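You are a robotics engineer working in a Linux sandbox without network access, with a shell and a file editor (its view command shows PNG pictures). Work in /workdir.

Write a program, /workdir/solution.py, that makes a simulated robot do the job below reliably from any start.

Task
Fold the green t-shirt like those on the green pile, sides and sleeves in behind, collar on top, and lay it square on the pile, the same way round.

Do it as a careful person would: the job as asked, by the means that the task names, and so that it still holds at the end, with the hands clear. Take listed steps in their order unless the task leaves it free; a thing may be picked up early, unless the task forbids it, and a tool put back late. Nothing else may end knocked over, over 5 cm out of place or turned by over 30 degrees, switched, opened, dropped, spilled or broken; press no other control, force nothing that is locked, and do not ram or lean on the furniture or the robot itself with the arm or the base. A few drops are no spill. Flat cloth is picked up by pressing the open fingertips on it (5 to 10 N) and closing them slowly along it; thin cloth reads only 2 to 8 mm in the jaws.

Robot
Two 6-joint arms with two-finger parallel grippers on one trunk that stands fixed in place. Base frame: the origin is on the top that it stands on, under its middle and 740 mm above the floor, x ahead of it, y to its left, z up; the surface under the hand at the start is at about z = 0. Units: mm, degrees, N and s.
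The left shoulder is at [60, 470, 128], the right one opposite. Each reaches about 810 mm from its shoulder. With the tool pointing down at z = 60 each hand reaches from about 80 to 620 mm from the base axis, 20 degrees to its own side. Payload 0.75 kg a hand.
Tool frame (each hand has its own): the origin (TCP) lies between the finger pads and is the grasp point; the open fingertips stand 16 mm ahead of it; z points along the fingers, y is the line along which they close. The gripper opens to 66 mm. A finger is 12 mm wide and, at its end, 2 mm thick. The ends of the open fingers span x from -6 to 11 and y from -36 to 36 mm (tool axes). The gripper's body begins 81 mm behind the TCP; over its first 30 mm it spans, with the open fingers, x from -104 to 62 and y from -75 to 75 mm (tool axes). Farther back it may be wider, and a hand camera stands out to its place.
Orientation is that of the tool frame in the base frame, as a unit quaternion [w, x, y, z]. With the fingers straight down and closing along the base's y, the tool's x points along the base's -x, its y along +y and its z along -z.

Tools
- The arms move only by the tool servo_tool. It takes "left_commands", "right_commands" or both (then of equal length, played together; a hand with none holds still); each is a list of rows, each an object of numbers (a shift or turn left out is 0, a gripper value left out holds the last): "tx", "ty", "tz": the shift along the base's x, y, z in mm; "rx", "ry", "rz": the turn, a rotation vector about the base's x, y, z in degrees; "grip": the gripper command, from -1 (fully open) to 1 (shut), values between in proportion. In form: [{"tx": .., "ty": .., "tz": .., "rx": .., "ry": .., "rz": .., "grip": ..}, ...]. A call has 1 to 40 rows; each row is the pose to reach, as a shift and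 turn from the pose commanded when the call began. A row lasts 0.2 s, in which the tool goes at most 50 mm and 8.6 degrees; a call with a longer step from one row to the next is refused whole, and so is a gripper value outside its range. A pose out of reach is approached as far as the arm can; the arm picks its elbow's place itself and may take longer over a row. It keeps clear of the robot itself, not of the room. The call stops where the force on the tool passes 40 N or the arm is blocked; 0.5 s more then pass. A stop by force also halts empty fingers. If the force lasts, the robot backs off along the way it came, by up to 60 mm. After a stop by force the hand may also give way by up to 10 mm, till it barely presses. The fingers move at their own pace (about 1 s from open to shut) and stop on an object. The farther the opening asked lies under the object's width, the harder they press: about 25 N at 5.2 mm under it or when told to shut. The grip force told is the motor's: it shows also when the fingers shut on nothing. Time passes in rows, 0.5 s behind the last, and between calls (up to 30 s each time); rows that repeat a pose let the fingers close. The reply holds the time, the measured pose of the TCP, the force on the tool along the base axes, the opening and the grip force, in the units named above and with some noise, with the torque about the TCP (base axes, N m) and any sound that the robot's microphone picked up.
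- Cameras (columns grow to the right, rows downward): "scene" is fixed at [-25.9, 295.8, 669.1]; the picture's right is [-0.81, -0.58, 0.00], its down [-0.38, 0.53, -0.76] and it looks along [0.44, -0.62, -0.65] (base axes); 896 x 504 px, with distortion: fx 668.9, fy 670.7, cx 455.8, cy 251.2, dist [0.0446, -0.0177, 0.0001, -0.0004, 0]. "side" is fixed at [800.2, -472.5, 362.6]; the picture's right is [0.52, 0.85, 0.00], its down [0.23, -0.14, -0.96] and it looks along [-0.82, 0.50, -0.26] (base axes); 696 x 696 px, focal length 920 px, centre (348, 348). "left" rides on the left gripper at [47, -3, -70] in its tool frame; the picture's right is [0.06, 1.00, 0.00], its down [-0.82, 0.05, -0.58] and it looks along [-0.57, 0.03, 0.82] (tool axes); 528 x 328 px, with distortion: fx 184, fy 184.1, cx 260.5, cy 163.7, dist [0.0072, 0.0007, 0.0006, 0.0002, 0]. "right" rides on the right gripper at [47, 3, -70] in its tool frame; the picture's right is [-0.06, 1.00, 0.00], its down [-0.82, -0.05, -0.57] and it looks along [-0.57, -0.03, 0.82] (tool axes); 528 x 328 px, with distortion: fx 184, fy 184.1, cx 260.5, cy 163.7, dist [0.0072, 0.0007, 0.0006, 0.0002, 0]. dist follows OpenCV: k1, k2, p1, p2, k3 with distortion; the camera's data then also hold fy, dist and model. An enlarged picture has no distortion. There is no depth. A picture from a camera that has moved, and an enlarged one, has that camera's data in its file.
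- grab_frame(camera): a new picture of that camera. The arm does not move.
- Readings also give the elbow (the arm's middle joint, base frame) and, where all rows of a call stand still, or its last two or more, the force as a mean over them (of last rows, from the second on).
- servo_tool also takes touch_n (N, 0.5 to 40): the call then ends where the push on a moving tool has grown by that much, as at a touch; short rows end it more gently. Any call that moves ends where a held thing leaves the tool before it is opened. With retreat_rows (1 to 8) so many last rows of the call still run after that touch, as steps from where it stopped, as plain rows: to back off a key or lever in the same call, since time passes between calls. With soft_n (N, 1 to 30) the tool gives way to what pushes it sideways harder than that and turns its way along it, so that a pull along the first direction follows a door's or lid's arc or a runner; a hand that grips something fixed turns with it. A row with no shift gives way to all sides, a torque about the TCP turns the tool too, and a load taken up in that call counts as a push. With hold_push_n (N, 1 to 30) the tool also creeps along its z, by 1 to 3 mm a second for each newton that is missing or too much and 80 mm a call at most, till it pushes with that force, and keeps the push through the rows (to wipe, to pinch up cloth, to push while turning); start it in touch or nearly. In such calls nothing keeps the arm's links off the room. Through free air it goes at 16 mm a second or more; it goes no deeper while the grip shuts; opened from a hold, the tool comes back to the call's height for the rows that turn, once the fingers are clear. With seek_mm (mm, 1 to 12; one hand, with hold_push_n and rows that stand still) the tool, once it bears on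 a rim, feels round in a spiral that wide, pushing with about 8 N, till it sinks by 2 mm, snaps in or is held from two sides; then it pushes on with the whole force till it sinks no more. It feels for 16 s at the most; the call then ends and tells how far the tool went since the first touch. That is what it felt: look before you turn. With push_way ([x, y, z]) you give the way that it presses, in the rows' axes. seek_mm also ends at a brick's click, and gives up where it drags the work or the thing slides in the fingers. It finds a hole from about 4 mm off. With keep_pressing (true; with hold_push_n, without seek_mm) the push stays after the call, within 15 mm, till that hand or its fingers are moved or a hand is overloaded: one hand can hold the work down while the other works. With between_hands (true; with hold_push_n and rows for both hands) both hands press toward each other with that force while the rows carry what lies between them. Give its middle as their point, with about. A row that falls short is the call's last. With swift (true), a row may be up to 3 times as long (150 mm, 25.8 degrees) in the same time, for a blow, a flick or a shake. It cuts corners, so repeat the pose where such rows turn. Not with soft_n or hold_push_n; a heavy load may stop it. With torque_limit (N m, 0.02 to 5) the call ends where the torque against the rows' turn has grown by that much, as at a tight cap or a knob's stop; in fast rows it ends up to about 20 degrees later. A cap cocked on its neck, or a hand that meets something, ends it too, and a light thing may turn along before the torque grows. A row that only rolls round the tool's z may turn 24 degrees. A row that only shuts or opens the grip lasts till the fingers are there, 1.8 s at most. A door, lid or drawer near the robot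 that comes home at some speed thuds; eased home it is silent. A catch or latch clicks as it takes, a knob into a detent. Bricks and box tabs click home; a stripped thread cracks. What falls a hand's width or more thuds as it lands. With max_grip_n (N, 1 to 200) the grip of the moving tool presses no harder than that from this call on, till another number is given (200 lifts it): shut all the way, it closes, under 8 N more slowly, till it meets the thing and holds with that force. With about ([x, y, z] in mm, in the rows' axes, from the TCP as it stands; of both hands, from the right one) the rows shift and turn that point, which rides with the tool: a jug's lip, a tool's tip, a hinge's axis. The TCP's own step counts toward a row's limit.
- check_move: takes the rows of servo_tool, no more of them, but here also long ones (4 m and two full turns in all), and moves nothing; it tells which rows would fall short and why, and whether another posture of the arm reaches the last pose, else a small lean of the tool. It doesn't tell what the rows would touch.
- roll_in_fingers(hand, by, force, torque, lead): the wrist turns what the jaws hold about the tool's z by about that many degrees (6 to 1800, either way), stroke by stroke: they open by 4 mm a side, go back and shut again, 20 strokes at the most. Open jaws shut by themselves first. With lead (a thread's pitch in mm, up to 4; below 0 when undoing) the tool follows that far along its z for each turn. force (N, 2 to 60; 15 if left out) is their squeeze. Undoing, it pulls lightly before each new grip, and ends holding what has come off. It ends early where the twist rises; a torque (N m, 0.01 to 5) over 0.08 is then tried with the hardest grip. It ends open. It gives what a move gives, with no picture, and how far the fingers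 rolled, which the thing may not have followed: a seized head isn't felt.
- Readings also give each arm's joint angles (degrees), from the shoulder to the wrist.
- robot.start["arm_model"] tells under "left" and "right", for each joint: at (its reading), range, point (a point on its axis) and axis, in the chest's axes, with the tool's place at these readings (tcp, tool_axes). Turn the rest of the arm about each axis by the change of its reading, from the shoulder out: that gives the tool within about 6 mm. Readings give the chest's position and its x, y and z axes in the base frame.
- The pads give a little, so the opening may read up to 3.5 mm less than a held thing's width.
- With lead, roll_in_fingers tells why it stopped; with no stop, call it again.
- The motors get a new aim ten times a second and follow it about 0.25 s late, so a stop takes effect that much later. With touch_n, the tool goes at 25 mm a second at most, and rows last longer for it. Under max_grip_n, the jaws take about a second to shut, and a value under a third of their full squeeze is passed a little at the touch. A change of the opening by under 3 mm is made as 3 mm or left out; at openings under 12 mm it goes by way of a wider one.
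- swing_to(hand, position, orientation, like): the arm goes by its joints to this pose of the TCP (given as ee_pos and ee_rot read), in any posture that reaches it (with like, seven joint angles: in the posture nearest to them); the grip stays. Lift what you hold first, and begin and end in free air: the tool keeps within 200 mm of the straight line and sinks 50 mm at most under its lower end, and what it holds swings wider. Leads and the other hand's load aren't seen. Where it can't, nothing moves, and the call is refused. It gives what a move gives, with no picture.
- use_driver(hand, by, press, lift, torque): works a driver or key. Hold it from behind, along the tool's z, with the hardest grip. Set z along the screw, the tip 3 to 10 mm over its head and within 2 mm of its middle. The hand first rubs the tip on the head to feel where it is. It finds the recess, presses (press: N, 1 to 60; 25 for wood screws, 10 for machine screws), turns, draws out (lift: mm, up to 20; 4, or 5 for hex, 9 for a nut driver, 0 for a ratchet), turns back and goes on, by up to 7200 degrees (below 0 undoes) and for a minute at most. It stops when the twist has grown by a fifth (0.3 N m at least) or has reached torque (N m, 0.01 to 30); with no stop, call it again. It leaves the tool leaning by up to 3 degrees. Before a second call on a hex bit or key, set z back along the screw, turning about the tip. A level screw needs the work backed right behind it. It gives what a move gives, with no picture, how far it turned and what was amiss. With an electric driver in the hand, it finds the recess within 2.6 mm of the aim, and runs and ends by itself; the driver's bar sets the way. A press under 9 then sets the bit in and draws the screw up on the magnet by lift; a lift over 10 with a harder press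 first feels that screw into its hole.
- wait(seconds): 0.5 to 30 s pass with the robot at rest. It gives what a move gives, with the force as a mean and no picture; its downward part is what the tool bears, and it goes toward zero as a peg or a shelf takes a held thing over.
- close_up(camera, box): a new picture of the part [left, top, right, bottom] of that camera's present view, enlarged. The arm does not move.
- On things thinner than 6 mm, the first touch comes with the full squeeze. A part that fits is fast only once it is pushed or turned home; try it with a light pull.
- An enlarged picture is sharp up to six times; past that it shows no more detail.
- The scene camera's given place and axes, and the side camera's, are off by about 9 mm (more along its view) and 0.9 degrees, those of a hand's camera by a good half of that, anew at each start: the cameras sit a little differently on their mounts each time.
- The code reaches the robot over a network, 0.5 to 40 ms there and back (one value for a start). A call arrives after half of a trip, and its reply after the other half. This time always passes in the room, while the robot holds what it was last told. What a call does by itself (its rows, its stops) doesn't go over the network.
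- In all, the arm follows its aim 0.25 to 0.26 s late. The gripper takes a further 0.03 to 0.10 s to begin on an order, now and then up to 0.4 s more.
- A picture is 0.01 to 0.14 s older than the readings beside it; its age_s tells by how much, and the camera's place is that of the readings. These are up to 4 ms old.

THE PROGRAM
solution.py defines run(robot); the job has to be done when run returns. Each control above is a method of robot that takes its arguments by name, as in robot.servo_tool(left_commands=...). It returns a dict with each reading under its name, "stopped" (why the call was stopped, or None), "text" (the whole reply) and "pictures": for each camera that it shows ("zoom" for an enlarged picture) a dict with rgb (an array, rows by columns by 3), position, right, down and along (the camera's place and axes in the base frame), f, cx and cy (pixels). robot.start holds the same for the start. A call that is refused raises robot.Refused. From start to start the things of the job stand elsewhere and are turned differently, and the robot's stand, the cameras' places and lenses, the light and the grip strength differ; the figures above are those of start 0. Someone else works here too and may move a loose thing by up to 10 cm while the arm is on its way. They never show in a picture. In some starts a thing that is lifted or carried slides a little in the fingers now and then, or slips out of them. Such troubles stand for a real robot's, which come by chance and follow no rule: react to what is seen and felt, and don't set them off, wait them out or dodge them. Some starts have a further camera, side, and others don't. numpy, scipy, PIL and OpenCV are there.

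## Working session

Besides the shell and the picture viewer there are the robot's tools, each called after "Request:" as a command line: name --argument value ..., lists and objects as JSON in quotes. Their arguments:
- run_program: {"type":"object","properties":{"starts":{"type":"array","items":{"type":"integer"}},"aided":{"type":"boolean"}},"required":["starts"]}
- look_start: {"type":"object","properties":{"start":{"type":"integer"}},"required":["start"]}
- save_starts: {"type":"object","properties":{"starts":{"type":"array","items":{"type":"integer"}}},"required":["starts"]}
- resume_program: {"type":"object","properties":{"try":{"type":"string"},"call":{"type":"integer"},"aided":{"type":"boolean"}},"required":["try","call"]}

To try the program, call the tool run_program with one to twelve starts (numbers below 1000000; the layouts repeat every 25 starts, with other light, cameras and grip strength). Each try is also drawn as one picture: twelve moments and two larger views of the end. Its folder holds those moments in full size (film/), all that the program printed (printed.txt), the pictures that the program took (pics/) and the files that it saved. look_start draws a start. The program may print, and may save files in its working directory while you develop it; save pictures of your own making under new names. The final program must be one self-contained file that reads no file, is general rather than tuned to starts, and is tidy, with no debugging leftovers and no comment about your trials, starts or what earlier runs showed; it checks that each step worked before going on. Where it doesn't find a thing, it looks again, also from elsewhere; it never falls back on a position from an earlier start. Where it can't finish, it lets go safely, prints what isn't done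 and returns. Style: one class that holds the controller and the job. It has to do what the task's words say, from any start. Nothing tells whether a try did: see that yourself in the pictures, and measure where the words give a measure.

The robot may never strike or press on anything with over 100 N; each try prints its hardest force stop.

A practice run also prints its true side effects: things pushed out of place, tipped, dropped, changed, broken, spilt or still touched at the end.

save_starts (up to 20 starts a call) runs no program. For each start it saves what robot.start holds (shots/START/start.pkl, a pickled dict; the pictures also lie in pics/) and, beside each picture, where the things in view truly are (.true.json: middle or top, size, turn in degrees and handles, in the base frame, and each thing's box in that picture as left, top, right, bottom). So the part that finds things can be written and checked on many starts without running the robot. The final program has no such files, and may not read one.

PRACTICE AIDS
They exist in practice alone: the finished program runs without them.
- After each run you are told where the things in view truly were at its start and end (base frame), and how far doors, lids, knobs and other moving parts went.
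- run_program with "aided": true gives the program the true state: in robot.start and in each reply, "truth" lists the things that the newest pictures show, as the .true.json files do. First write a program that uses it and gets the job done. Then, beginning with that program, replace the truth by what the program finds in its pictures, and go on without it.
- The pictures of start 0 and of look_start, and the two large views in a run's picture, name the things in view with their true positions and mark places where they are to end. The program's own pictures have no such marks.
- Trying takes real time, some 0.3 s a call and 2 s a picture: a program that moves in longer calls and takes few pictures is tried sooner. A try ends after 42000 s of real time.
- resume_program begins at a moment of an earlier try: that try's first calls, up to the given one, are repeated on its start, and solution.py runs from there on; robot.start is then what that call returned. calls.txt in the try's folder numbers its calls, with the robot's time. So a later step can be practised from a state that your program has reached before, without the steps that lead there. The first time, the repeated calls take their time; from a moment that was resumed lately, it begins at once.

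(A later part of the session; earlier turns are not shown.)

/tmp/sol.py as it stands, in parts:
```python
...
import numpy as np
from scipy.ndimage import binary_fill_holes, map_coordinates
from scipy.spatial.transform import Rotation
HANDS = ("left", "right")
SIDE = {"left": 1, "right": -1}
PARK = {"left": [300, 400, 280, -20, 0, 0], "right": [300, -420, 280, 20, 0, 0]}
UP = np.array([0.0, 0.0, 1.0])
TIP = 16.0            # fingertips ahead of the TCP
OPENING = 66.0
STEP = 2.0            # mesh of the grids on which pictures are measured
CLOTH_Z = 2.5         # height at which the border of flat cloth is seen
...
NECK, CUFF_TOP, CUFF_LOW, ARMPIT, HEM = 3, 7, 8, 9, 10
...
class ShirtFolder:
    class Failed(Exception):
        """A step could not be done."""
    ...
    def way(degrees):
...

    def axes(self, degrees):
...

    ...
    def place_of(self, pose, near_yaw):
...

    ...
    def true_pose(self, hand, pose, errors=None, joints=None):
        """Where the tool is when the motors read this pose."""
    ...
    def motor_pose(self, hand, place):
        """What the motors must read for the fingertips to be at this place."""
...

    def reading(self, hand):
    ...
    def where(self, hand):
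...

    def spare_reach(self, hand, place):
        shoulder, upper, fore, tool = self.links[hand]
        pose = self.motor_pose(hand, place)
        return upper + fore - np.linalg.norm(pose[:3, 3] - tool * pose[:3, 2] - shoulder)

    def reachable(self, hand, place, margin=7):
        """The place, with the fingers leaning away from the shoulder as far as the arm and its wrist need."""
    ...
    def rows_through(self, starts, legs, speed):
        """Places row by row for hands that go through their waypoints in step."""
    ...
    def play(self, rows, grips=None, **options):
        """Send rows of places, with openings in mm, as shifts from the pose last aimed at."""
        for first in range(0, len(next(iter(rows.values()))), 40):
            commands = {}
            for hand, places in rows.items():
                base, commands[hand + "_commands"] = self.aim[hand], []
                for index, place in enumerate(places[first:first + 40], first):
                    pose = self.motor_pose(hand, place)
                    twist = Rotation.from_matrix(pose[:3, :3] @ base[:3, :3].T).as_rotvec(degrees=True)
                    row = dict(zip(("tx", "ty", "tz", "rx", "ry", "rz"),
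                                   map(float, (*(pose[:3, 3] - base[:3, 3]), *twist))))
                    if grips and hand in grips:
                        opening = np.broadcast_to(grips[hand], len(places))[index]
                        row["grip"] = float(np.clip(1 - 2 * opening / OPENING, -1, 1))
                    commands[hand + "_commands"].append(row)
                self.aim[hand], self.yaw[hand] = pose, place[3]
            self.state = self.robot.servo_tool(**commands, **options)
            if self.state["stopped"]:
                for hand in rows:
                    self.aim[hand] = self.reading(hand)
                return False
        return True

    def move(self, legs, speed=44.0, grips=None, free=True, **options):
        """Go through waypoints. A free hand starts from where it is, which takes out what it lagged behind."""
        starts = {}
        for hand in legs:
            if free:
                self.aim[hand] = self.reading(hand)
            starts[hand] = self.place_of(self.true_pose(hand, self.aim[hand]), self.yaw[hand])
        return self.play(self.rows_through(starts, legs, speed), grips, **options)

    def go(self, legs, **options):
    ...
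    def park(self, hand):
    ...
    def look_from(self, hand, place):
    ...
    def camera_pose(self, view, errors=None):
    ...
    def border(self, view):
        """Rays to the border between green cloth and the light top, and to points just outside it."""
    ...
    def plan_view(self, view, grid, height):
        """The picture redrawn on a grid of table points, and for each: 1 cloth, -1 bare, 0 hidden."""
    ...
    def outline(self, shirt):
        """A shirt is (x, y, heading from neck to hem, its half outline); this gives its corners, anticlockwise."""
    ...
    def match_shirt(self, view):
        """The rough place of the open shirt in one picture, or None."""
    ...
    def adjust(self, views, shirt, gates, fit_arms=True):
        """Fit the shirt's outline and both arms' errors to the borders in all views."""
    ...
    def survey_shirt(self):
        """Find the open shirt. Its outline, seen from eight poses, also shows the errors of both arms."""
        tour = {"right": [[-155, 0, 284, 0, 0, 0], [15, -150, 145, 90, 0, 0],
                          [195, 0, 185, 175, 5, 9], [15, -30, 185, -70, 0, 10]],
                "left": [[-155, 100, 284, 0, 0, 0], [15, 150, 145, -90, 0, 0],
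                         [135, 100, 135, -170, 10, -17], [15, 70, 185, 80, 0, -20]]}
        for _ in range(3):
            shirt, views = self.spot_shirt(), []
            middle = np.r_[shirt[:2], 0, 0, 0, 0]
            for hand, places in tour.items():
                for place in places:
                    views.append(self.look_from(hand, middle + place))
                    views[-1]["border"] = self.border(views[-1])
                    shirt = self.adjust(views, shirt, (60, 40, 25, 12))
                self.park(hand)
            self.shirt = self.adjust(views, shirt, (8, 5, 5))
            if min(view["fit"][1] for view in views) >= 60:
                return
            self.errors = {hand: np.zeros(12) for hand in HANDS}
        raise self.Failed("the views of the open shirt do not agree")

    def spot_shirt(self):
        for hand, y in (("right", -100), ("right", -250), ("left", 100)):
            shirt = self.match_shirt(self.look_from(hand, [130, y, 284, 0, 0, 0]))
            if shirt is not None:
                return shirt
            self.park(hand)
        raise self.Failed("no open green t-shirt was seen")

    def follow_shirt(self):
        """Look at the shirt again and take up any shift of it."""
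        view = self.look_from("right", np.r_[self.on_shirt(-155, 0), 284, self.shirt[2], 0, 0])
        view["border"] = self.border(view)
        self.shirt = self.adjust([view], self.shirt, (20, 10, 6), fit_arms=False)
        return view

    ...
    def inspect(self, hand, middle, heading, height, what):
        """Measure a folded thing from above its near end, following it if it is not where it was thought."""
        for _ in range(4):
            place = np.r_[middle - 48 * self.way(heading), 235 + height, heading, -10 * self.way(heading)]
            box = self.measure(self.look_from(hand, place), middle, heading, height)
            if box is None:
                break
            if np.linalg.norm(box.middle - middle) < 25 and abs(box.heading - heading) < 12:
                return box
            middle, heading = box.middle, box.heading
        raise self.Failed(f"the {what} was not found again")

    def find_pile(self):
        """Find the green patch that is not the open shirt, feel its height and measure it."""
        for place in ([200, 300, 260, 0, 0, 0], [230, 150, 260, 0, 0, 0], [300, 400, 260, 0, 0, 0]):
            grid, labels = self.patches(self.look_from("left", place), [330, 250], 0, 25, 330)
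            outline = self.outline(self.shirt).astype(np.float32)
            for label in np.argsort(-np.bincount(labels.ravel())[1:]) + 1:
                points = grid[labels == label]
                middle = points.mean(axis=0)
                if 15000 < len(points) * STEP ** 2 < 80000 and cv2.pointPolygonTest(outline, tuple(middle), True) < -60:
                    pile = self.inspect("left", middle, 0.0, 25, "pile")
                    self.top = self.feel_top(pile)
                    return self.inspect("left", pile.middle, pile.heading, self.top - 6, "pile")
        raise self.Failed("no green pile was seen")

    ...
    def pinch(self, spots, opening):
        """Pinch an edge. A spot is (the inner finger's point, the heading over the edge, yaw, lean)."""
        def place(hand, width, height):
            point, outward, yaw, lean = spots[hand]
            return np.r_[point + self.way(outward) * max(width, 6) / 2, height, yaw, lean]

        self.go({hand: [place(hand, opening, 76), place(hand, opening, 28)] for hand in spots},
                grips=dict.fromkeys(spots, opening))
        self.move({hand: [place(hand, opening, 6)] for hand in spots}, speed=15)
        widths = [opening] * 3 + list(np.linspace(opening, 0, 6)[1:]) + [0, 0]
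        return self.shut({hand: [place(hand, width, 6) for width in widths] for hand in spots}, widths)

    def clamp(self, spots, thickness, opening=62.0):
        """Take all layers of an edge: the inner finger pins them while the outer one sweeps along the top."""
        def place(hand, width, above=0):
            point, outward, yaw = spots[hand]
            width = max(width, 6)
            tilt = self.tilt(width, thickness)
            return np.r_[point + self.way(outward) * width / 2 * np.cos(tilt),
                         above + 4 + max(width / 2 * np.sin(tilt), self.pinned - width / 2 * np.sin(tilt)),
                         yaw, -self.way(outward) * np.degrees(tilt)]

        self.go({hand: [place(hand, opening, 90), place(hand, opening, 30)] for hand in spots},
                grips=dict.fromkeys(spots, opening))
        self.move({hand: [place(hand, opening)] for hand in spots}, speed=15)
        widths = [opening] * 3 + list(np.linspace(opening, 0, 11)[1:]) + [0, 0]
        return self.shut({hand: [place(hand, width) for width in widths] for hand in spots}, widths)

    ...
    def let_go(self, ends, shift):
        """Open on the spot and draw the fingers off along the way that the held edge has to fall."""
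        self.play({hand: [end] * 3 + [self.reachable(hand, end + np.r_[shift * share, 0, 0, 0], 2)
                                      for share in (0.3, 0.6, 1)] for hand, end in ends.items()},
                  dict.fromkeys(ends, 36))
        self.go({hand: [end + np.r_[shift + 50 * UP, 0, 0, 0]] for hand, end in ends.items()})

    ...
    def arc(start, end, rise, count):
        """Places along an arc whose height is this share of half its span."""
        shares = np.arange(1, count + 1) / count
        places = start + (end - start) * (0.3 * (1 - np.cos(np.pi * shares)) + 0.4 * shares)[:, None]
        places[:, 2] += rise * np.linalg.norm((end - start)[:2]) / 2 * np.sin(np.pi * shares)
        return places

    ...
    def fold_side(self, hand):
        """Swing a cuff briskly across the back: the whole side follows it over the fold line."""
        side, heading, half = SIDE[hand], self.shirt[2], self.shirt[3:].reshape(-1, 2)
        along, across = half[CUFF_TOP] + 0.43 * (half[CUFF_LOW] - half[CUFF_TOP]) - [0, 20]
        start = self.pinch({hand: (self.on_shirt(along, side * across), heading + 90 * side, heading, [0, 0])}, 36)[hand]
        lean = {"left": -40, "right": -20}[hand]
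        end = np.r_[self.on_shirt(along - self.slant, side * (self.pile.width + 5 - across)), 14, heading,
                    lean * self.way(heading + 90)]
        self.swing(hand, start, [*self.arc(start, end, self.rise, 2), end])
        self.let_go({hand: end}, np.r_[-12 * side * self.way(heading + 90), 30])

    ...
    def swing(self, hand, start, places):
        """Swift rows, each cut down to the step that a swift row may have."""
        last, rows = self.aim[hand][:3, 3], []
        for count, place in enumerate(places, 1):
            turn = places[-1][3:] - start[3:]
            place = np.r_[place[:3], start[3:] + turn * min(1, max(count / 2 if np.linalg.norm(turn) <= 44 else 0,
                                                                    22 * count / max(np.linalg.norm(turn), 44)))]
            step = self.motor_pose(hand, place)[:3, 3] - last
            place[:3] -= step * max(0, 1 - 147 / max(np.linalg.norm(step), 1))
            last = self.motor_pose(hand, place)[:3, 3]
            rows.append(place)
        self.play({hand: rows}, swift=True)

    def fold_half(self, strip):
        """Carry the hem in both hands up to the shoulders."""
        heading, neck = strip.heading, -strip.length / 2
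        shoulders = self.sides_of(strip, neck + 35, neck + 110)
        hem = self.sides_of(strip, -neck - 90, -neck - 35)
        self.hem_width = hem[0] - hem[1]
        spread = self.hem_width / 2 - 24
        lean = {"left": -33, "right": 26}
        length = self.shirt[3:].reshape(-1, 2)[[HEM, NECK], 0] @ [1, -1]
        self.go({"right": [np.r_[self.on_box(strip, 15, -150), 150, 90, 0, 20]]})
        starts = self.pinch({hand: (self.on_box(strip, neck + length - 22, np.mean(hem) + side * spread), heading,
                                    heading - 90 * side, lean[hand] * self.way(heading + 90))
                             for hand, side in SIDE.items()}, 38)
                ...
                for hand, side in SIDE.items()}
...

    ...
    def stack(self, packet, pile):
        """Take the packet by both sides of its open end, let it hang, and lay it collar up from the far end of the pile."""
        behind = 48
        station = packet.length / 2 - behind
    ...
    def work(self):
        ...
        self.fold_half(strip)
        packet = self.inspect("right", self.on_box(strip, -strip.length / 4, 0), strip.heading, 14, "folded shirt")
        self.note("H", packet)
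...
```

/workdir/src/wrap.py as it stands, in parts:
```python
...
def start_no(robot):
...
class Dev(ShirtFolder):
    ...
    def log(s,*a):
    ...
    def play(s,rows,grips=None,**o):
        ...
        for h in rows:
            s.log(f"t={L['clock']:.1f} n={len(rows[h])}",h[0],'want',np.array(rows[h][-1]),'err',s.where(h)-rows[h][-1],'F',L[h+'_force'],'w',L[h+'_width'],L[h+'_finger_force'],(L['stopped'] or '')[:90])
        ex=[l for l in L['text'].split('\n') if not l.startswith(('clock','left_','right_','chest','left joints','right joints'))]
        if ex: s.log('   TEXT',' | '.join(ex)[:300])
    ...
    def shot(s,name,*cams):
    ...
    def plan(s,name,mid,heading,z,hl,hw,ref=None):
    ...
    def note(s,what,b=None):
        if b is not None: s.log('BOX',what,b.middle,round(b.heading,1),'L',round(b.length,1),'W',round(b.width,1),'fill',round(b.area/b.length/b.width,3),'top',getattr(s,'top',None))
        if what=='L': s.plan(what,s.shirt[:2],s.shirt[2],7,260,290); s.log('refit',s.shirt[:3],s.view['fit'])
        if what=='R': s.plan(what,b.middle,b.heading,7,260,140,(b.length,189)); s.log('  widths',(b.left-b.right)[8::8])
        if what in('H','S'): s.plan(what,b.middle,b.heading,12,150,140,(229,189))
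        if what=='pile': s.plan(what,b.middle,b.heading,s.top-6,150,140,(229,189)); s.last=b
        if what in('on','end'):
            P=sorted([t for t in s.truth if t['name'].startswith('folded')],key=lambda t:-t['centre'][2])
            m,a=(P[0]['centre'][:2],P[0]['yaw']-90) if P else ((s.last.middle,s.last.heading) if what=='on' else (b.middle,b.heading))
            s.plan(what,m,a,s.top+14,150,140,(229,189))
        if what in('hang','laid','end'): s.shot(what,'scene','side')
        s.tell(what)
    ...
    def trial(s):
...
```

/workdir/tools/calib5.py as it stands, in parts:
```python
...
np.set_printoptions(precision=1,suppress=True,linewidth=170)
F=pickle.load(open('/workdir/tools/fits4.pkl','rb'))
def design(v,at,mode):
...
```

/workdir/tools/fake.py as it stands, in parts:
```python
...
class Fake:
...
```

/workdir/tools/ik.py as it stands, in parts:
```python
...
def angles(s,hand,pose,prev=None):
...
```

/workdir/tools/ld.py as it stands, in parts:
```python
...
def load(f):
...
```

View /workdir/view/b.jpg

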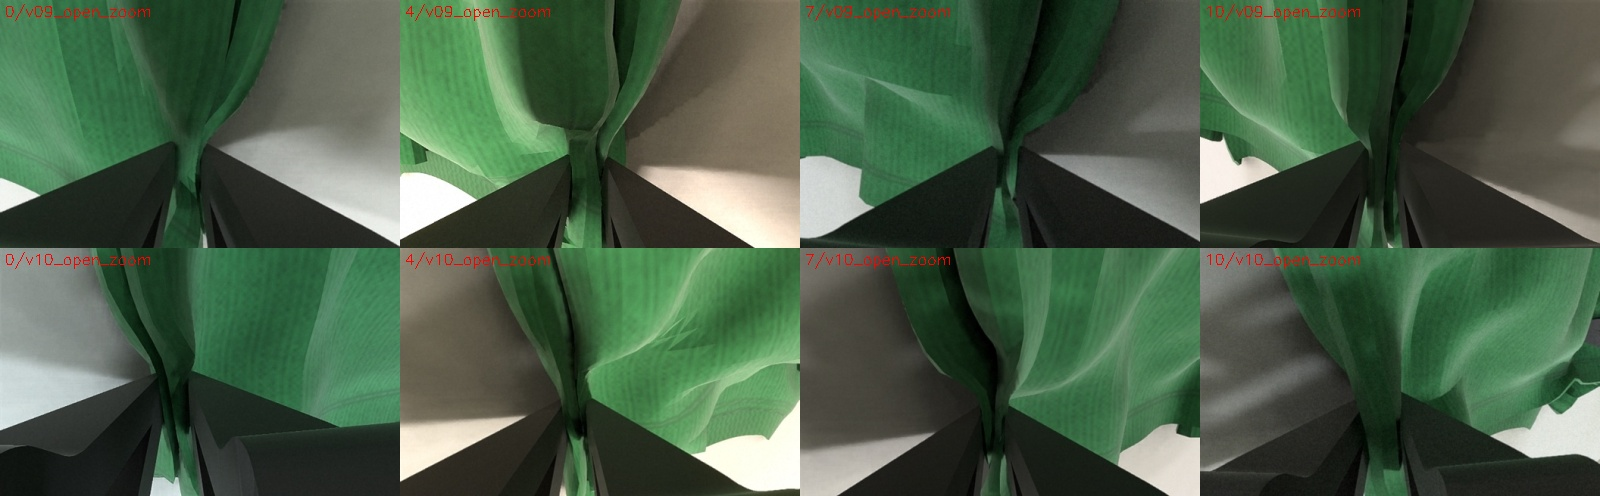

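```bash
cd /workdir && cp src/job.py src/job_015.py && cp src/core.py src/core_015.py && python - <<'E'
s=open('src/core.py').read()
s=s.replace('''            if self.state["stopped"]:
                for hand in rows:''','''            if self.state["stopped"] or "out of reach" in self.state["text"]:
                for hand in rows:''')
s=s.replace('''    def spare_reach(self''','''    def aimed(self, hand):
        return self.place_of(self.true_pose(hand, self.aim[hand]), self.yaw[hand])

    def spare_reach(self''')
s=s.replace('''        starts = {}
        for hand in legs:
            if free:
                self.aim[hand] = self.reading(hand)
            starts[hand] = self.place_of(self.true_pose(hand, self.aim[hand]), self.yaw[hand])
        return self.play(self.rows_through(starts, legs, speed), grips, **options)
''','''        if free:
            self.aim.update({hand: self.reading(hand) for hand in legs})
        return self.play(self.rows_through({hand: self.aimed(hand) for hand in legs}, legs, speed), grips, **options)
''')
open('src/core.py','w').write(s)
E
cat > src/job.py <<'E'

    def survey_shirt(self):
        """Find the open shirt. Its outline, seen from eight poses, also shows the errors of both arms."""
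        tour = {"right": [[-155, 0, 284, 0, 0, 0], [15, -150, 145, 90, 0, 0],
                          [195, 0, 185, 175, 5, 9], [15, -30, 185, -70, 0, 10]],
                "left": [[-155, 100, 284, 0, 0, 0], [15, 150, 145, -90, 0, 0],
                         [135, 100, 135, -170, 10, -17], [15, 70, 185, 80, 0, -20]]}
        for _ in range(3):
            shirt, views = self.spot_shirt(), []
            middle = np.r_[shirt[:2], 0, 0, 0, 0]
            for hand, places in tour.items():
                for place in places:
                    views.append(self.look_from(hand, middle + place))
                    views[-1]["border"] = self.border(views[-1])
                    shirt = self.adjust(views, shirt, (60, 40, 25, 12))
                self.park(hand)
            self.shirt = self.adjust(views, shirt, (8, 5, 5))
            if min(view["fit"][1] for view in views) >= 60:
                return
            self.errors = {hand: np.zeros(12) for hand in HANDS}
        raise self.Failed("the views of the open shirt do not agree")

    def spot_shirt(self):
        for hand, y in (("right", -100), ("right", -250), ("left", 100)):
            shirt = self.match_shirt(self.look_from(hand, [130, y, 284, 0, 0, 0]))
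            if shirt is not None:
                return shirt
            self.park(hand)
        raise self.Failed("no open green t-shirt was seen")

    def overlook(self):
        return self.look_from("right", np.r_[self.on_shirt(-155, 0), 284, self.shirt[2], 0, 0])

    def follow_shirt(self):
        """Look at the shirt again and take up any shift of it."""
        view = self.overlook()
        view["border"] = self.border(view)
        self.shirt = self.adjust([view], self.shirt, (20, 10, 6), fit_arms=False)
        return view

    def on_shirt(self, along, across):
        return self.shirt[:2] + np.array([along, across]) @ self.axes(self.shirt[2])

    # ------------------------------------------------------------------ folded things

    def patches(self, view, middle, heading, height):
        """The table points of each green patch round a place. A print does not part a patch."""
        grid = self.grid(np.asarray(middle, float), heading, 330, 330, STEP)
        green = cv2.morphologyEx(np.uint8(self.plan_view(view, grid, height)[1] > 0), cv2.MORPH_OPEN, np.ones((2, 2)))
        if self.lies_open:
            eye = self.camera_pose(view)[:3, 3]
            seen = eye[:2] + (self.outline(self.shirt) - eye[:2]) * (eye[2] - height) / (eye[2] - CLOTH_Z)
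            corners = np.int32((seen - grid[0, 0]) @ self.axes(heading).T / STEP)[:, ::-1].copy()
            cv2.polylines(cv2.fillPoly(green, [corners], 0), [corners], True, 0, thickness=11)
        count, labels = cv2.connectedComponents(cv2.morphologyEx(green, cv2.MORPH_CLOSE, np.ones((25, 3))))
        patches = [grid[(labels == label) & (green > 0)] for label in range(1, count)]
        return [points for points in patches if len(points) * STEP ** 2 > 12000]

    def measure(self, view, middle, heading, height):
        """The box round the folded thing nearest to a place, with the thing's points in the box's axes, or None."""
        patches = self.patches(view, middle, heading, height)
        points = min(patches, key=lambda patch: np.linalg.norm(patch.mean(axis=0) - middle), default=None)
        if points is None or np.linalg.norm(points.mean(axis=0) - middle) > 160:
            return None

        def area(angle):
            return np.prod(np.ptp(np.percentile(points[::3] @ self.axes(angle).T, [1.5, 98.5], axis=0), axis=0))

        heading = min(heading + np.arange(-44, 45, 4.0), key=area)
        heading = min(heading + np.arange(-3, 3.1, 0.5), key=area)
        box = SimpleNamespace(heading=heading, height=height, view=view, points=points @ self.axes(heading).T)
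        near, far = np.sort(box.points[:, 0])[[2, -3]] + [-2, 2]
        right, left = self.extent(box, ACROSS, near + 20, far - 20)
        centre = np.array([near + far, right + left]) / 2
        box.middle, box.length, box.width = centre @ self.axes(heading), far - near, left - right
        box.points -= centre
        return box

    @staticmethod
    def extent(box, axis, start, end):
        """Where the thing in a box begins and ends along one axis, over a stretch of the other."""
        cuts = [box.points[abs(box.points[:, 1 - axis] - station) < 2, axis] for station in np.arange(start, end + 1, 4)]
        ends = [(cut.min() - 0.5, cut.max() + 0.5) for cut in cuts if len(cut)]
        return np.median(ends, axis=0) if ends else np.zeros(2)

    def on_box(self, box, along, across):
        return box.middle + np.array([along, across]) @ self.axes(box.heading)

    def inspect(self, hand, middle, heading, height, what):
        """Measure a folded thing from above, following it if it is not where it was thought."""
        for shift in (0, 0, 0, -SIDE[hand] * 100, 0, SIDE[hand] * 100, 0):
            place = np.r_[middle + np.array([-48, shift]) @ self.axes(heading), 235 + height, heading,
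                          -10 * self.way(heading)]
            box = self.measure(self.look_from(hand, place), middle, heading, height)
            if box is not None:
                if not shift and np.linalg.norm(box.middle - middle) < 25 and abs(box.heading - heading) < 12:
                    return box
                middle, heading = box.middle, box.heading
        raise self.Failed(f"the {what} was not found")

    def top_of(self, box):
        """The level at which a second view of a thing's print agrees best with the first."""
        place = np.r_[self.on_box(box, -48, -150), 235 + box.height, box.heading, -10 * self.way(box.heading)]
        return self.level(box, (box.view, self.look_from("left", place)))

    def level(self, box, views):
        grid = self.grid(box.middle, box.heading, 0.42 * box.length, 0.42 * box.width, STEP)

        def likeness(height):
            (first, seen), (second, also_seen) = (self.plan_view(view, grid, height) for view in views)
            both = cv2.erode(np.uint8((seen != 0) & (also_seen != 0)), np.ones((5, 5))) > 0
            return np.corrcoef(first[both].sum(axis=1), second[both].sum(axis=1))[0, 1] if both.sum() > 500 else -1

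        return max(np.arange(10.0, 130.0, 2.0), key=likeness)

    def find_pile(self):
        """Find the green patch that is not the open shirt, and measure it and its height."""
        for place in ([200, 300, 260, 0, 0, 0], [230, 150, 260, 0, 0, 0], [300, 400, 260, 0, 0, 0]):
            patches = self.patches(self.look_from("left", place), [330, 250], 0, 30)
            if patches:
                pile = self.inspect("left", max(patches, key=len).mean(axis=0), 0.0, 30, "pile")
                self.top = self.top_of(pile)
                return self.measure(pile.view, pile.middle, pile.heading, self.top - 10)
        raise self.Failed("no green pile was seen")

    # ------------------------------------------------------------------ grips

    def pinch(self, spots, opening):
        """Pinch an edge. A spot is (the inner finger's point, the heading over the edge, yaw, lean)."""
        def place(hand, width, above=0):
            point, outward, yaw, lean = spots[hand]
            return np.r_[point + self.way(outward) * max(width, 6) / 2, 6 + above, yaw, lean]

        return self.shut(place, spots, opening, 5)

    def clamp(self, spots, opening=62.0):
        """Take all layers of an edge: the inner finger pins them while the outer one sweeps along the top."""
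        def place(hand, width, above=0):
            point, outward, yaw = spots[hand]
            half = max(width, 6) / 2
            tilt = self.tilt(2 * half)
            return np.r_[point + self.way(outward) * half * np.cos(tilt),
                         above + 4 + max(half * np.sin(tilt), self.pinned - half * np.sin(tilt)),
                         yaw, -self.way(outward) * np.degrees(tilt)]

        return self.shut(place, spots, opening, 10)

    def tilt(self, width):
        self.pinned = self.thickness
        return np.arcsin(min(self.thickness / width, 0.42))

    def shut(self, place, hands, opening, count):
        """Come down on the cloth and close along it; gives the thickness that each hand holds."""
        self.go({hand: [place(hand, opening, 80), place(hand, opening, 26)] for hand in hands},
                grips=dict.fromkeys(hands, opening))
        widths = [opening] * 3 + list(np.linspace(opening, 0, count + 1)[1:]) + [0, 0]
        if not (self.move({hand: [place(hand, opening)] for hand in hands}, speed=15)
                and self.play({hand: [place(hand, width) for width in widths] for hand in hands},
                              dict.fromkeys(hands, widths), hold_push_n=7, push_way=[0, 0, -1])):
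            return dict.fromkeys(hands, 0.0)
        for hand in hands:
            self.aim[hand][2, 3] = self.reading(hand)[2, 3] - 8
        return {hand: self.state[hand + "_width"] for hand in hands}

    def let_go(self, hands, shift):
        """Open on the spot and draw the fingers off along the way that the held edge has to fall."""
        ends = {hand: self.aimed(hand) for hand in hands}
        self.play({hand: [end] * 3 + [self.reachable(hand, end + np.r_[shift * share, 0, 0, 0], 2)
                                      for share in (0.3, 0.6, 1)] for hand, end in ends.items()},
                  dict.fromkeys(ends, 36))
        self.go({hand: [end + np.r_[shift + 50 * UP, 0, 0, 0]] for hand, end in ends.items()})

    @staticmethod
    def arc(start, end, rise, count):
        """Places along an arc whose height is this share of half its span."""
        shares = np.arange(1, count + 1) / count
        places = start + (end - start) * (0.3 * (1 - np.cos(np.pi * shares)) + 0.4 * shares)[:, None]
        places[:, 2] += rise * np.linalg.norm((end - start)[:2]) / 2 * np.sin(np.pi * shares)
        return places

    def on_table(self, hand):
        """The place aimed at, on the table's top."""
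        return self.aimed(hand) * [1, 1, 0, 1, 1, 1] + [0, 0, 6, 0, 0, 0]

    # ------------------------------------------------------------------ the folds

    def fold_side(self, hand):
        """Swing a cuff briskly across the back: the whole side follows it over the fold line."""
        side, heading, half = SIDE[hand], self.shirt[2], self.shirt[3:].reshape(-1, 2)
        along, across = half[CUFF_TOP] + 0.43 * (half[CUFF_LOW] - half[CUFF_TOP]) - [0, 20]
        self.pinch({hand: (self.on_shirt(along, side * across), heading + 90 * side, heading, [0, 0])}, 36)
        start, lean = self.on_table(hand), {"left": -40, "right": -20}[hand]
        end = np.r_[self.on_shirt(along - self.slant, side * (self.pile.width + self.ease - across)), 14, heading,
                    lean * self.way(heading + 90)]
        self.swing(hand, start, [*self.arc(start, end, self.rise, 2), end])
        self.let_go([hand], np.r_[-12 * side * self.way(heading + 90), 30])

    slant, rise, ease = 16, 0.5, 13

    def swing(self, hand, start, places):
        """Swift rows, each cut down to the step that a swift row may have."""
        last, rows = self.aim[hand][:3, 3], []
        for count, place in enumerate(places, 1):
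            place = np.r_[place[:3], start[3:] + (places[-1][3:] - start[3:]) * min(1, count / 2)]
            step = self.motor_pose(hand, place)[:3, 3] - last
            place[:3] -= step * max(0, 1 - 147 / max(np.linalg.norm(step), 1))
            last = self.motor_pose(hand, place)[:3, 3]
            rows.append(place)
        self.play({hand: rows}, swift=True)

    def fold_half(self, strip):
        """Carry the hem in both hands up to the shoulders."""
        heading, neck = strip.heading, -strip.length / 2
        hem = self.extent(strip, ALONG, -16, 16)[1]
        shoulders = self.extent(strip, ACROSS, neck + 40, neck + 115)
        corners = self.extent(strip, ACROSS, hem - 70, hem - 15)
        self.hem_width = np.ptp(corners)
        spread, lean = self.hem_width / 2 - 24, {"left": -33, "right": 26}
        self.go({"right": [np.r_[self.on_box(strip, 15, -150), 150, 90, 0, 20]]})
        self.pinch({hand: (self.on_box(strip, hem - 14, corners.mean() + side * spread), heading,
                           heading - 90 * side, lean[hand] * self.way(heading + 90)) for hand, side in SIDE.items()}, 38)
        ends = {hand: np.r_[self.on_box(strip, neck + self.hem_short + 20, shoulders.mean() + side * spread), 18,
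                            heading - 90 * side, np.array([-12, -25 * side]) @ self.axes(heading)]
                for hand, side in SIDE.items()}
        self.go({hand: self.arc(self.on_table(hand), ends[hand], 0.55, 8) for hand in HANDS}, free=False)
        self.let_go(HANDS, np.r_[-22 * self.way(heading), 16])
        self.go({"left": [[220, 120, 150, -60, 0, 0], PARK["left"]], "right": [[200, -200, 150, 60, 0, 0]]})

    hem_short = 20

    def turn_round(self, packet, facing, goal):
        """Lead the packet by its open end, under the fingertips, till its fold faces the robot."""
        radius, lead = 165, packet.length / 2 - 50
        first, last = packet.middle + (radius - lead) * self.way(facing), goal - (radius - lead) * self.way(0)

        def place(share, height):
            heading = facing + (182 - facing) * share
            return np.r_[first + (last - first) * share - radius * self.way(heading), height, heading, 0, 0]

        self.go({"right": [place(0, 80), place(0, 35)]}, grips={"right": OPENING})
        self.move({"right": [place(0, 12)]}, speed=15)
        self.play({"right": [self.aimed("right")] * 3}, hold_push_n=4, push_way=[0, 0, -1])
        height = self.where("right")[2] - 1
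        self.aim["right"][2, 3] = self.reading("right")[2, 3] - 1
        self.move({"right": [place(share, height) for share in np.linspace(0, 1, 13)[1:]]}, free=False)
        self.go({"right": [self.where("right") + np.r_[95 * UP, 0, 0, 0]]})

    # ------------------------------------------------------------------ the pile

    def slide_pile(self, pile, y, heading):
        """Push the pile by a long side with the open left fingers, along an arc that ends at this y and heading."""
        shares = np.linspace(0, 1, 21)
        headings = pile.heading + (heading - pile.heading) * shares
        track = np.cumsum([np.zeros(2)] + [self.way(angle + 90) for angle in (headings[1:] + headings[:-1]) / 2], axis=0)
        track = pile.middle + track * (y - pile.middle[1]) / track[-1, 1]
        side = np.sign(pile.middle[1] - y)

        def place(index, gap, height):
            outward = side * self.way(headings[index] + 90)
            return np.r_[track[index] + outward * (self.pile.width / 2 + gap), height, headings[index] - 90, -15 * outward]

        self.go({"left": [place(0, 35, 140), place(0, 35, 70)]}, grips={"left": OPENING})
        self.go({"left": [place(0, 35, 8)]}, speed=25)
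        for stretch in ([0], range(2, 7, 2), range(8, 15, 2), range(16, 21, 2)):
            self.go({"left": [place(index, 6, 8) for index in stretch]}, speed=22)
        self.go({"left": [place(20, 40, 10), place(20, 50, 140)]})
        return track[-1]

    def stack(self, packet, pile):
        """Take the packet by both sides of its open end, let it hang, and lay it collar up from the far end of the pile."""
        behind = 48
        station = packet.length / 2 - behind
        right, left = self.extent(packet, ACROSS, station - 16, station + 4)
        spread = min(left - right, self.hem_width) / 2 - self.depth
        self.clamp({hand: (self.on_box(packet, station, (left + right) / 2 + side * spread),
                           packet.heading + 90 * side, packet.heading) for hand, side in SIDE.items()})
        spread = self.taut(spread, left - right)

        def both(box, along, height, roll, across=0.0):
            lean = (25 if roll < 90 else self.end_lean)
            lean += (72 - lean) * np.sin(np.radians(roll)) ** 2
            toe = self.toe * np.clip(roll / 90 - 1, 0, 1)
            return {hand: np.r_[self.on_box(box, along, across + side * spread), height,
                                box.heading - side * roll + toe * (side > 0),
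                                -side * lean * self.way(box.heading + 90 + toe * (side > 0))] for hand, side in SIDE.items()}

        hang, far, centre = packet.length - behind, pile.length / 2, (left + right) / 2
        end = behind - packet.length / 2
        self.carry([both(packet, station - 5, 45, 20, centre), both(packet, station - 25, 110, 55, centre),
                    both(packet, station - 60, 190, 80, centre), both(packet, station - 70, self.top + hang + 25, 90, 60),
                    both(pile, far + 10, self.top + hang + 25, 90)], 35)
        self.note("hang")
        self.carry([both(pile, far + 5, self.top + hang - 15, 90), both(pile, far - 40, self.top + hang - 30, 100),
                    both(pile, far - 100, self.top + hang - 85, 115), both(pile, end + 35, self.top + 55, 140),
                    both(pile, end, self.top + 16, self.end_roll)], 30)
        self.note("laid")
        path = (0, 0), (3, 3), (8, 6), (20, 8), (40, 12), (55, 30), (60, 70)
        self.play({hand: [self.reachable(hand, self.aimed(hand) + np.r_[side * out * self.way(pile.heading + 90), up, 0, 0, 0])
                          for out, up in path] for hand, side in SIDE.items()},
                  dict.fromkeys(HANDS, [12, 24, 36, 36, 36, 36, 36]))
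        self.go({"right": [[300, -150, 200, 90, 0, 10]], "left": [[320, 300, 220, -90, 0, 0]]},
                grips=dict.fromkeys(HANDS, OPENING))

    depth, thickness, end_lean, stretch, end_roll, toe = 26, 6, 38, 6, 160, 15

    def taut(self, spread, width):
        return spread + 3 + self.stretch

    def carry(self, steps, speed):
        return self.go({hand: [step[hand] for step in steps] for hand in HANDS}, speed=speed, free=False)

    def smooth(self, pile, along, start, end, height):
        """Stroke the top layer outward on both sides at once."""
        def both(across, height):
            return {hand: [np.r_[self.on_box(pile, along, side * across), height, pile.heading - 90 * side,
                                 -side * 35 * self.way(pile.heading + 90)]] for hand, side in SIDE.items()}

        self.go(both(start + 30, height + 70), grips=dict.fromkeys(HANDS, 24))
        self.go(both(start, height + 35))
        self.go(both(start, height), speed=12)
        self.go(both(end, height), speed=8)
        self.go(both(end + 15, height + 80))

    def note(self, what, thing=None):
        pass

    # ------------------------------------------------------------------ the job

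    def work(self):
        self.go({hand: [PARK[hand]] for hand in HANDS}, grips=dict.fromkeys(HANDS, OPENING))
        self.survey_shirt()
        self.lies_open = True
        self.pile = self.find_pile()
        self.lies_open = False
        self.note("pile", self.pile)
        self.fold_side("left")
        self.go({"left": [[250, 100, 150, 0, 0, 0], PARK["left"]]}, grips={"left": OPENING})
        self.follow_shirt()
        self.note("L")
        self.fold_side("right")
        strip = self.measure(self.overlook(), self.shirt[:2], self.shirt[2], 7)
        self.note("R", strip)
        self.fold_half(strip)
        packet = self.inspect("right", self.on_box(strip, -strip.length / 4, 0), strip.heading, 14, "folded shirt")
        self.note("H", packet)
        facing, spot = packet.heading, np.array([310.0, -175.0])
        for _ in range(3):
            self.turn_round(packet, facing, spot)
            packet = self.inspect("right", spot, 0.0, 10, "folded shirt")
            self.note("S", packet)
            facing = packet.heading + 180
            if abs(packet.heading) < 12:
                break
        self.park("right")
        home = self.inspect("left", self.pile.middle, self.pile.heading, self.top - 10, "pile")
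        self.note("pile", home)
        pile = self.inspect("left", self.slide_pile(home, 145, 5), 5.0, self.top - 10, "pile")
        self.note("pile", pile)
        self.stack(packet, pile)
        self.note("on", self.inspect("left", pile.middle, pile.heading, self.top + 14, "pile"))
        self.after(pile)
        self.park("right")
        self.slide_pile(pile, home.middle[1], home.heading)
        whole = self.inspect("left", home.middle, home.heading, self.top + 14, "pile")
        self.note("end", whole)
        self.park("left")

    def after(self, pile):
        pass
E
sed -i 's/^UP = np.array(\[0.0, 0.0, 1.0\])/UP = np.array([0.0, 0.0, 1.0])\nALONG, ACROSS = 0, 1/; s/from scipy.ndimage import binary_fill_holes, map_coordinates/from scipy.ndimage import map_coordinates/' src/core.py
cat src/core.py src/job.py > /tmp/sol.py; cat > /tmp/t.py <<'E'
import sys; sys.path[:0]=['/workdir/tools','/tmp']
import numpy as np, json, pickle, re
from fake import Fake; from sol import *
np.set_printoptions(precision=0,suppress=True,linewidth=200)
for n in range(12):
    s=ShirtFolder(Fake(n)); V=pickle.load(open(f'/workdir/runs/015_start{n}/views.pkl','rb')); s.errors=V[-1][1]
    line=[l for l in open(f'/workdir/runs/015_start{n}/log.txt') if l.startswith('shirt')][0]; s.shirt=np.array(line[7:line.index(']')].split(),float)
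    s.lies_open=True; T=max([t for t in V[9][2] if t['name'].startswith('folded')],key=lambda t:t['centre'][2])
    P=s.patches(V[9][0],[330,250],0,30); m=max(P,key=len).mean(0)
    k=[i for i in range(10,14) if V[i][0]['hand']=='left' and V[i+1][0]['hand']=='right'][0]
    b=s.measure(V[k][0],m,0.,30); top=s.level(b,(V[k][0],V[9][0])); base=np.linalg.norm(s.camera_pose(V[k][0])[:2,3]-s.camera_pose(V[9][0])[:2,3])
    b=s.measure(V[k][0],m,0.,32)
    s.lies_open=False; st=s.measure(V[k+2][0],s.shirt[:2],s.shirt[2],7)
    print(n,len(P),m-T['centre'][:2],'base',round(base),'top',top,'err',b.middle-T['centre'][:2],b.heading-T['yaw']+90,'LW',round(b.length),round(b.width),'mid',s.extent(b,0,-16,16)+[b.length/2,-b.length/2],'| neck',s.on_box(st,-st.length/2,0),'hem',s.on_box(st,s.extent(st,0,-16,16)[1],0),s.shirt[:2])
E
python /tmp/t.py
```

```text
0 1 [-9.  1.] base 159 top 36.0 err [ 1. -2.] 0.5 LW 223 177 mid [ 10. -69.] | neck [ 64. -97.] hem [ 500. -101.] [ 283. -102.]
1 1 [-9.  2.] base 161 top 34.0 err [1. 0.] 0.5 LW 221 177 mid [ 11. -69.] | neck [  69. -102.] hem [500. -90.] [ 286. -100.]
2 1 [-11.   7.] base 31 top 32.0 err [-1.  7.] 1.5 LW 225 179 mid [ 11. -69.] | neck [ 67. -92.] hem [500. -89.] [287. -93.]
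3 1 [-4.  8.] base 142 top 38.0 err [5. 4.] 0.5 LW 223 178 mid [ 10. -69.] | neck [ 65. -88.] hem [503. -88.] [285. -98.]
4 1 [-16.   1.] base 145 top 34.0 err [-4.  1.] 1.5 LW 223 176 mid [ 11. -71.] | neck [  65. -103.] hem [499. -95.] [ 283. -100.]
5 1 [-5. -4.] base 149 top 32.0 err [ 7. -0.] 1.0 LW 222 176 mid [ 10. -70.] | neck [  67. -103.] hem [501. -96.] [ 286. -103.]
6 1 [-5. -1.] base 107 top 32.0 err [5. 2.] 0.5 LW 222 180 mid [ 10. -68.] | neck [  70. -101.] hem [502. -99.] [ 288. -101.]
7 1 [-19.   2.] base 157 top 38.0 err [-10.   1.] 3.0 LW 225 177 mid [ 11. -71.] | neck [  58. -101.] hem [491. -92.] [279. -98.]
8 1 [-9. -3.] base 132 top 32.0 err [0. 1.] 0.0 LW 221 178 mid [ 11. -67.] | neck [ 65. -92.] hem [502. -95.] [ 283. -100.]
9 1 [-3. -0.] base 52 top 38.0 err [ 5. -2.] 0.5 LW 223 177 mid [ 10. -69.] | neck [  65. -102.] hem [ 499. -103.] [ 283. -104.]
10 1 [-1. -2.] base 170 top 36.0 err [10. -3.] 0.0 LW 222 177 mid [ 11. -68.] | neck [  68. -101.] hem [503. -99.] [ 288. -104.]
11 1 [-5. -0.] base 90 top 32.0 err [ 4. -1.] 1.0 LW 222 178 mid [ 10. -71.] | neck [  65. -102.] hem [ 498. -103.] [ 283. -102.]
```

```bash
cd /workdir && python - <<'E'
s=open('src/job.py').read()
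s=s.replace("self.top = self.top_of(pile)","self.top = self.top_of(pile) + 5")
open('src/job.py','w').write(s)
w=open('src/wrap.py').read()
w=w.replace("'fill',round(b.area/b.length/b.width,3)","'fill',round(len(b.points)*4/b.length/b.width,3)").replace("(b.left-b.right)[8::8]","np.array([np.ptp(s.extent(b,1,a,a+8)) for a in range(-185,200,32)])")
w=w.replace("s.plan(what,b.middle,b.heading,s.top-6,","s.plan(what,b.middle,b.heading,s.top-10,").replace("if what in('on','end'):","if what in('on','sm','end'):").replace("if what=='on' else","if what!='end' else")
w=w.replace("if what in('hang','laid','end'): s.shot(what,'scene','side')","if what in('hang','laid','on','sm'): s.shot(what,'side' if 'side' in s.robot.start['pictures'] else 'scene')")
w=w.replace("(L['stopped'] or '')[:90])","'j',np.round(L[h+'_joint angles'][4:]).astype(int),(L['stopped'] or '')[:90])")
w=w.replace("'chest','left joints'","'chest','stops so far','left joints'")
open('src/wrap.py','w').write(w)
E
cat > tools/limits.py <<'E'
import sys; sys.path[:0]=['/workdir/tools','/tmp']
import numpy as np
from fake import Fake; from sol import *; from ik import angles
from types import SimpleNamespace as NS
np.set_printoptions(precision=0,suppress=True,linewidth=200)
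LO=np.array([-175,-93,-9,-175,-105,-175]); HI=np.array([175,81,167,175,126,175])
class T(ShirtFolder):
    def __init__(s,r): super().__init__(r); s.q={h:angles(s,h,s.reading(h)) for h in HANDS}; s.rec={}; s.top=40; s.hem_width=190; s.pile=NS(width=177)
    def play(s,rows,grips=None,**o):
        f=sys._getframe()
        while f.f_back.f_code.co_name not in('<module>','work'): f=f.f_back
        for h in rows:
            for p in rows[h]:
                q=angles(s,h,s.motor_pose(h,p),s.q[h]); d=np.abs(q-s.q[h]).max(); s.q[h]=q; s.rec.setdefault((f.f_code.co_name,h),[]).append(np.r_[q,d,s.spare_reach(h,p)])
        return super().play(rows,grips,**o)
    def report(s,tag,margin=8):
        for k,Q in s.rec.items():
            Q=np.array(Q); m=np.minimum(Q[:,:6]-LO,HI-Q[:,:6]).min(0)
            if m.min()<margin or Q[:,6].max()>30 or Q[:,7].min()<2: print(tag,k,'margins',m,'step',Q[:,6].max().round(),'spare',Q[:,7].min().round())
def box(x,y,h,L=224,W=190):
    a,b=np.meshgrid(np.arange(-L/2,L/2,2.),np.arange(-W/2,W/2,2.)); return NS(middle=np.array([x,y],float),heading=h,length=L,width=W,points=np.c_[a.ravel(),b.ravel()])
HOMES=[(387,282,-10),(374,284,17),(246,270,-5),(350,247,4),(358,368,0),(359,378,3),(317,309,25),(355,386,-9),(349,352,23),(271,291,-16),(384,286,8),(305,344,2),(387,242,12),(297,380,-17),(313,270,-3),(288,330,-16),(376,328,18),(358,304,5),(398,288,6),(353,346,-32),(320,264,-4),(262,286,-11),(338,300,2),(325,320,-16),(383,248,-10)]
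E
cat > exp/e13.py <<'E'
class Sm(Dev):
    def after(s,pile):
        s.smooth(pile,-62,55,s.sm_end,s.top+s.sm_z); s.go({'right':[[300,-150,200,90,0,10]]})
        s.note('sm',s.inspect('left',pile.middle,pile.heading,s.top+14,'pile'))
class Edge(Sm):
    def tilt(s,w): s.pinned=3; return np.radians(28)
    def taut(s,spread,width): return width/2-s.stretch
def run(robot):
    var=start_no(robot)%12
    if var<8: s=Sm(robot); s.thickness=[6,10][var//4]; s.depth=[24,30][var//4]; s.stretch=[4,12][var%2]
    else: s=Edge(robot); s.depth=28; s.stretch=[16,10][var%2]
    s.end_lean=[38,50][var//2%2]; s.sm_z=[8,14,20][var%3]; s.sm_end=80
    s.trial()
E
cat src/core.py src/job.py > /tmp/sol.py; cat > /tmp/t.py <<'E'
exec(open('/workdir/tools/limits.py').read())
for n,(x,y,h) in enumerate(HOMES):
    s=T(Fake(0)); s.end_lean=50; s.go({k:[PARK[k]] for k in HANDS}); home=box(x,y,h,W=177)
    s.go({'left':[[x-48,y,265,h,-10,0]]}); m=s.slide_pile(home,145,5); pile=box(*m,5,W=177); s.go({'left':[[m[0]-48,145,265,5,-10,0]]})
    s.stack(box(310,-175,0),pile); s.go({'left':[[m[0]-48,145,285,5,-10,0]]}); s.smooth(pile,-62,55,80,54);s.go({'right':[[300,-150,200,90,0,10]]}); s.go({'left':[[m[0]-48,145,285,5,-10,0]]}); s.park('right'); e=s.slide_pile(pile,y,h)
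    s.report(f'{n} {m} {e-home.middle}')
E
python /tmp/t.py
```

```text
0 [381. 145.] [0. 0.] ('go', 'left') margins [121.  43.  41. 142.   6. 109.] step 16.0 spare 24.0
0 [381. 145.] [0. 0.] ('stack', 'left') margins [116.  -1.   9.  79.  18. -28.] step 21.0 spare -14.0
0 [381. 145.] [0. 0.] ('stack', 'right') margins [123.  17.  29.  92.  29.   4.] step 22.0 spare 9.0
1 [401. 145.] [0. 0.] ('go', 'left') margins [121.  43.  35. 141.   5. 107.] step 16.0 spare 16.0
1 [401. 145.] [0. 0.] ('slide_pile', 'left') margins [120.   8.  27. 153.   7.  89.] step 12.0 spare 7.0
1 [401. 145.] [0. 0.] ('stack', 'left') margins [116.  -1.   9.  82.  16. -26.] step 21.0 spare -14.0
1 [401. 145.] [0. 0.] ('stack', 'right') margins [125.  13.  28.  89.  29.   5.] step 21.0 spare 8.0
2 [246. 145.] [0. 0.] ('stack', 'left') margins [114.  -1.   7.  45.  27. -39.] step 21.0 spare -14.0
2 [246. 145.] [0. 0.] ('stack', 'right') margins [107.  42.  44.  73.  28.  -8.] step 21.0 spare 95.0
3 [358. 145.] [0. 0.] ('stack', 'left') margins [116.  -1.   9.  76.  20. -29.] step 21.0 spare -14.0
3 [358. 145.] [0. 0.] ('stack', 'right') margins [120.  22.  35.  89.  29.   2.] step 19.0 spare 16.0
4 [368. 145.] [0. 0.] ('stack', 'left') margins [116.  -1.   9.  77.  20. -29.] step 21.0 spare -14.0
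4 [368. 145.] [0. 0.] ('stack', 'right') margins [121.  18.  28.  91.  29.   3.] step 23.0 spare 9.0
5 [375. 145.] [0. 0.] ('go', 'left') margins [121.  43.  43. 142.   7. 109.] step 16.0 spare 27.0
5 [375. 145.] [0. 0.] ('stack', 'left') margins [116.  -1.   9.  78.  19. -28.] step 21.0 spare -14.0
5 [375. 145.] [0. 0.] ('stack', 'right') margins [122.  17.  28.  92.  29.   3.] step 23.0 spare 8.0
6 [361. 145.] [0. 0.] ('stack', 'left') margins [116.  -1.   9.  76.  20. -29.] step 21.0 spare -14.0
6 [361. 145.] [0. 0.] ('stack', 'right') margins [121.  21.  33.  90.  29.   2.] step 20.0 spare 14.0
7 [347. 145.] [0. 0.] ('stack', 'left') margins [116.  -1.   9.  74.  21. -30.] step 21.0 spare -14.0
7 [347. 145.] [0. 0.] ('stack', 'right') margins [119.  25.  42.  88.  29.   1.] step 16.0 spare 25.0
8 [401. 145.] [0. 0.] ('go', 'left') margins [121.  43.  35. 141.   5. 107.] step 16.0 spare 16.0
8 [401. 145.] [0. 0.] ('slide_pile', 'left') margins [120.   8.  27. 153.   7.  80.] step 14.0 spare 7.0
8 [401. 145.] [0. 0.] ('stack', 'left') margins [116.  -1.   9.  82.  16. -26.] step 21.0 spare -14.0
8 [401. 145.] [0. 0.] ('stack', 'right') margins [125.  13.  28.  89.  29.   5.] step 21.0 spare 8.0
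9 [257. 145.] [0. 0.] ('stack', 'left') margins [115.  -1.   9.  51.  26. -36.] step 21.0 spare -14.0
9 [257. 145.] [0. 0.] ('stack', 'right') margins [108.  41.  44.  75.  28.  -7.] step 20.0 spare 88.0
10 [400. 145.] [0. 0.] ('go', 'left') margins [121.  43.  36. 141.   5. 107.] step 16.0 spare 16.0
10 [400. 145.] [0. 0.] ('slide_pile', 'left') margins [120.   9.  27. 154.   8.  80.] step 11.0 spare 8.0
10 [400. 145.] [0. 0.] ('stack', 'left') margins [116.  -1.   9.  82.  16. -26.] step 21.0 spare -14.0
10 [400. 145.] [0. 0.] ('stack', 'right') margins [124.  13.  27.  89.  29.   5.] step 22.0 spare 7.0
11 [317. 145.] [0. 0.] ('stack', 'left') margins [116.  -1.   9.  69.  24. -32.] step 21.0 spare -14.0
11 [317. 145.] [0. 0.] ('stack', 'right') margins [116.  32.  44.  84.  29.  -1.] step 17.0 spare 46.0
12 [401. 145.] [0. 0.] ('go', 'left') margins [121.  43.  35. 141.   4. 107.] step 16.0 spare 16.0
12 [401. 145.] [0. 0.] ('slide_pile', 'left') margins [120.   9.  27. 154.   7.  92.] step 15.0 spare 7.0
12 [401. 145.] [0. 0.] ('stack', 'left') margins [116.  -1.   9.  82.  16. -26.] step 21.0 spare -14.0
12 [401. 145.] [0. 0.] ('stack', 'right') margins [125.  12.  27.  89.  29.   5.] step 21.0 spare 8.0
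13 [272. 145.] [0. 0.] ('stack', 'left') margins [116.  -1.   9.  57.  25. -34.] step 21.0 spare -14.0
13 [272. 145.] [0. 0.] ('stack', 'right') margins [110.  39.  44.  77.  28.  -5.] step 19.0 spare 77.0
14 [315. 145.] [0. 0.] ('stack', 'left') margins [116.  -1.   9.  68.  24. -32.] step 21.0 spare -14.0
14 [315. 145.] [0. 0.] ('stack', 'right') margins [116.  32.  44.  84.  29.  -1.] step 17.0 spare 48.0
15 [270. 145.] [0. 0.] ('stack', 'left') margins [116.  -1.   9.  57.  25. -34.] step 21.0 spare -14.0
15 [270. 145.] [0. 0.] ('stack', 'right') margins [110.  39.  44.  77.  28.  -5.] step 19.0 spare 79.0
16 [413. 145.] [0. 0.] ('go', 'left') margins [121.  42.  34. 141.   6. 106.] step 16.0 spare 14.0
16 [413. 145.] [0. 0.] ('stack', 'left') margins [116.  -1.   9.  83.  14. -25.] step 21.0 spare -14.0
16 [413. 145.] [0. 0.] ('stack', 'right') margins [125.  12.  28.  86.  29.   6.] step 21.0 spare 8.0
17 [372. 145.] [0. 0.] ('go', 'left') margins [121.  43.  45. 142.   8. 110.] step 16.0 spare 29.0
17 [372. 145.] [0. 0.] ('stack', 'left') margins [116.  -1.   9.  78.  19. -29.] step 21.0 spare -14.0
17 [372. 145.] [0. 0.] ('stack', 'right') margins [122.  18.  28.  91.  29.   3.] step 23.0 spare 8.0
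18 [412. 145.] [0. 0.] ('go', 'left') margins [121.  41.  32. 141.   4. 106.] step 16.0 spare 12.0
18 [412. 145.] [0. 0.] ('slide_pile', 'left') margins [121.   9.  27. 155.   7.  78.] step 11.0 spare 8.0
18 [412. 145.] [0. 0.] ('stack', 'left') margins [116.  -1.   9.  83.  15. -26.] step 21.0 spare -14.0
18 [412. 145.] [0. 0.] ('stack', 'right') margins [125.  12.  27.  87.  29.   6.] step 22.0 spare 8.0
19 [305. 145.] [0. 0.] ('stack', 'left') margins [116.  -1.   9.  66.  24. -32.] step 21.0 spare -14.0
19 [305. 145.] [0. 0.] ('stack', 'right') margins [114.  34.  44.  82.  29.  -2.] step 18.0 spare 55.0
20 [321. 145.] [0. 0.] ('stack', 'left') margins [116.  -1.   9.  69.  23. -31.] step 21.0 spare -14.0
20 [321. 145.] [0. 0.] ('stack', 'right') margins [116.  31.  44.  84.  29.  -1.] step 17.0 spare 43.0
21 [255. 145.] [0. 0.] ('stack', 'left') margins [115.  -1.   8.  50.  26. -37.] step 21.0 spare -14.0
21 [255. 145.] [0. 0.] ('stack', 'right') margins [108.  41.  44.  74.  28.  -7.] step 20.0 spare 89.0
22 [347. 145.] [0. 0.] ('stack', 'left') margins [116.  -1.   9.  74.  21. -30.] step 21.0 spare -14.0
22 [347. 145.] [0. 0.] ('stack', 'right') margins [119.  25.  41.  88.  29.   1.] step 16.0 spare 24.0
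23 [308. 145.] [0. 0.] ('stack', 'left') margins [116.  -1.   9.  67.  24. -32.] step 21.0 spare -14.0
23 [308. 145.] [0. 0.] ('stack', 'right') margins [115.  33.  44.  83.  29.  -2.] step 17.0 spare 53.0
24 [379. 145.] [0. 0.] ('go', 'left') margins [121.  43.  42. 142.   7. 109.] step 16.0 spare 25.0
24 [379. 145.] [0. 0.] ('stack', 'left') margins [116.  -1.   9.  79.  19. -28.] step 21.0 spare -14.0
24 [379. 145.] [0. 0.] ('stack', 'right') margins [122.  17.  28.  92.  29.   4.] step 23.0 spare 9.0
```

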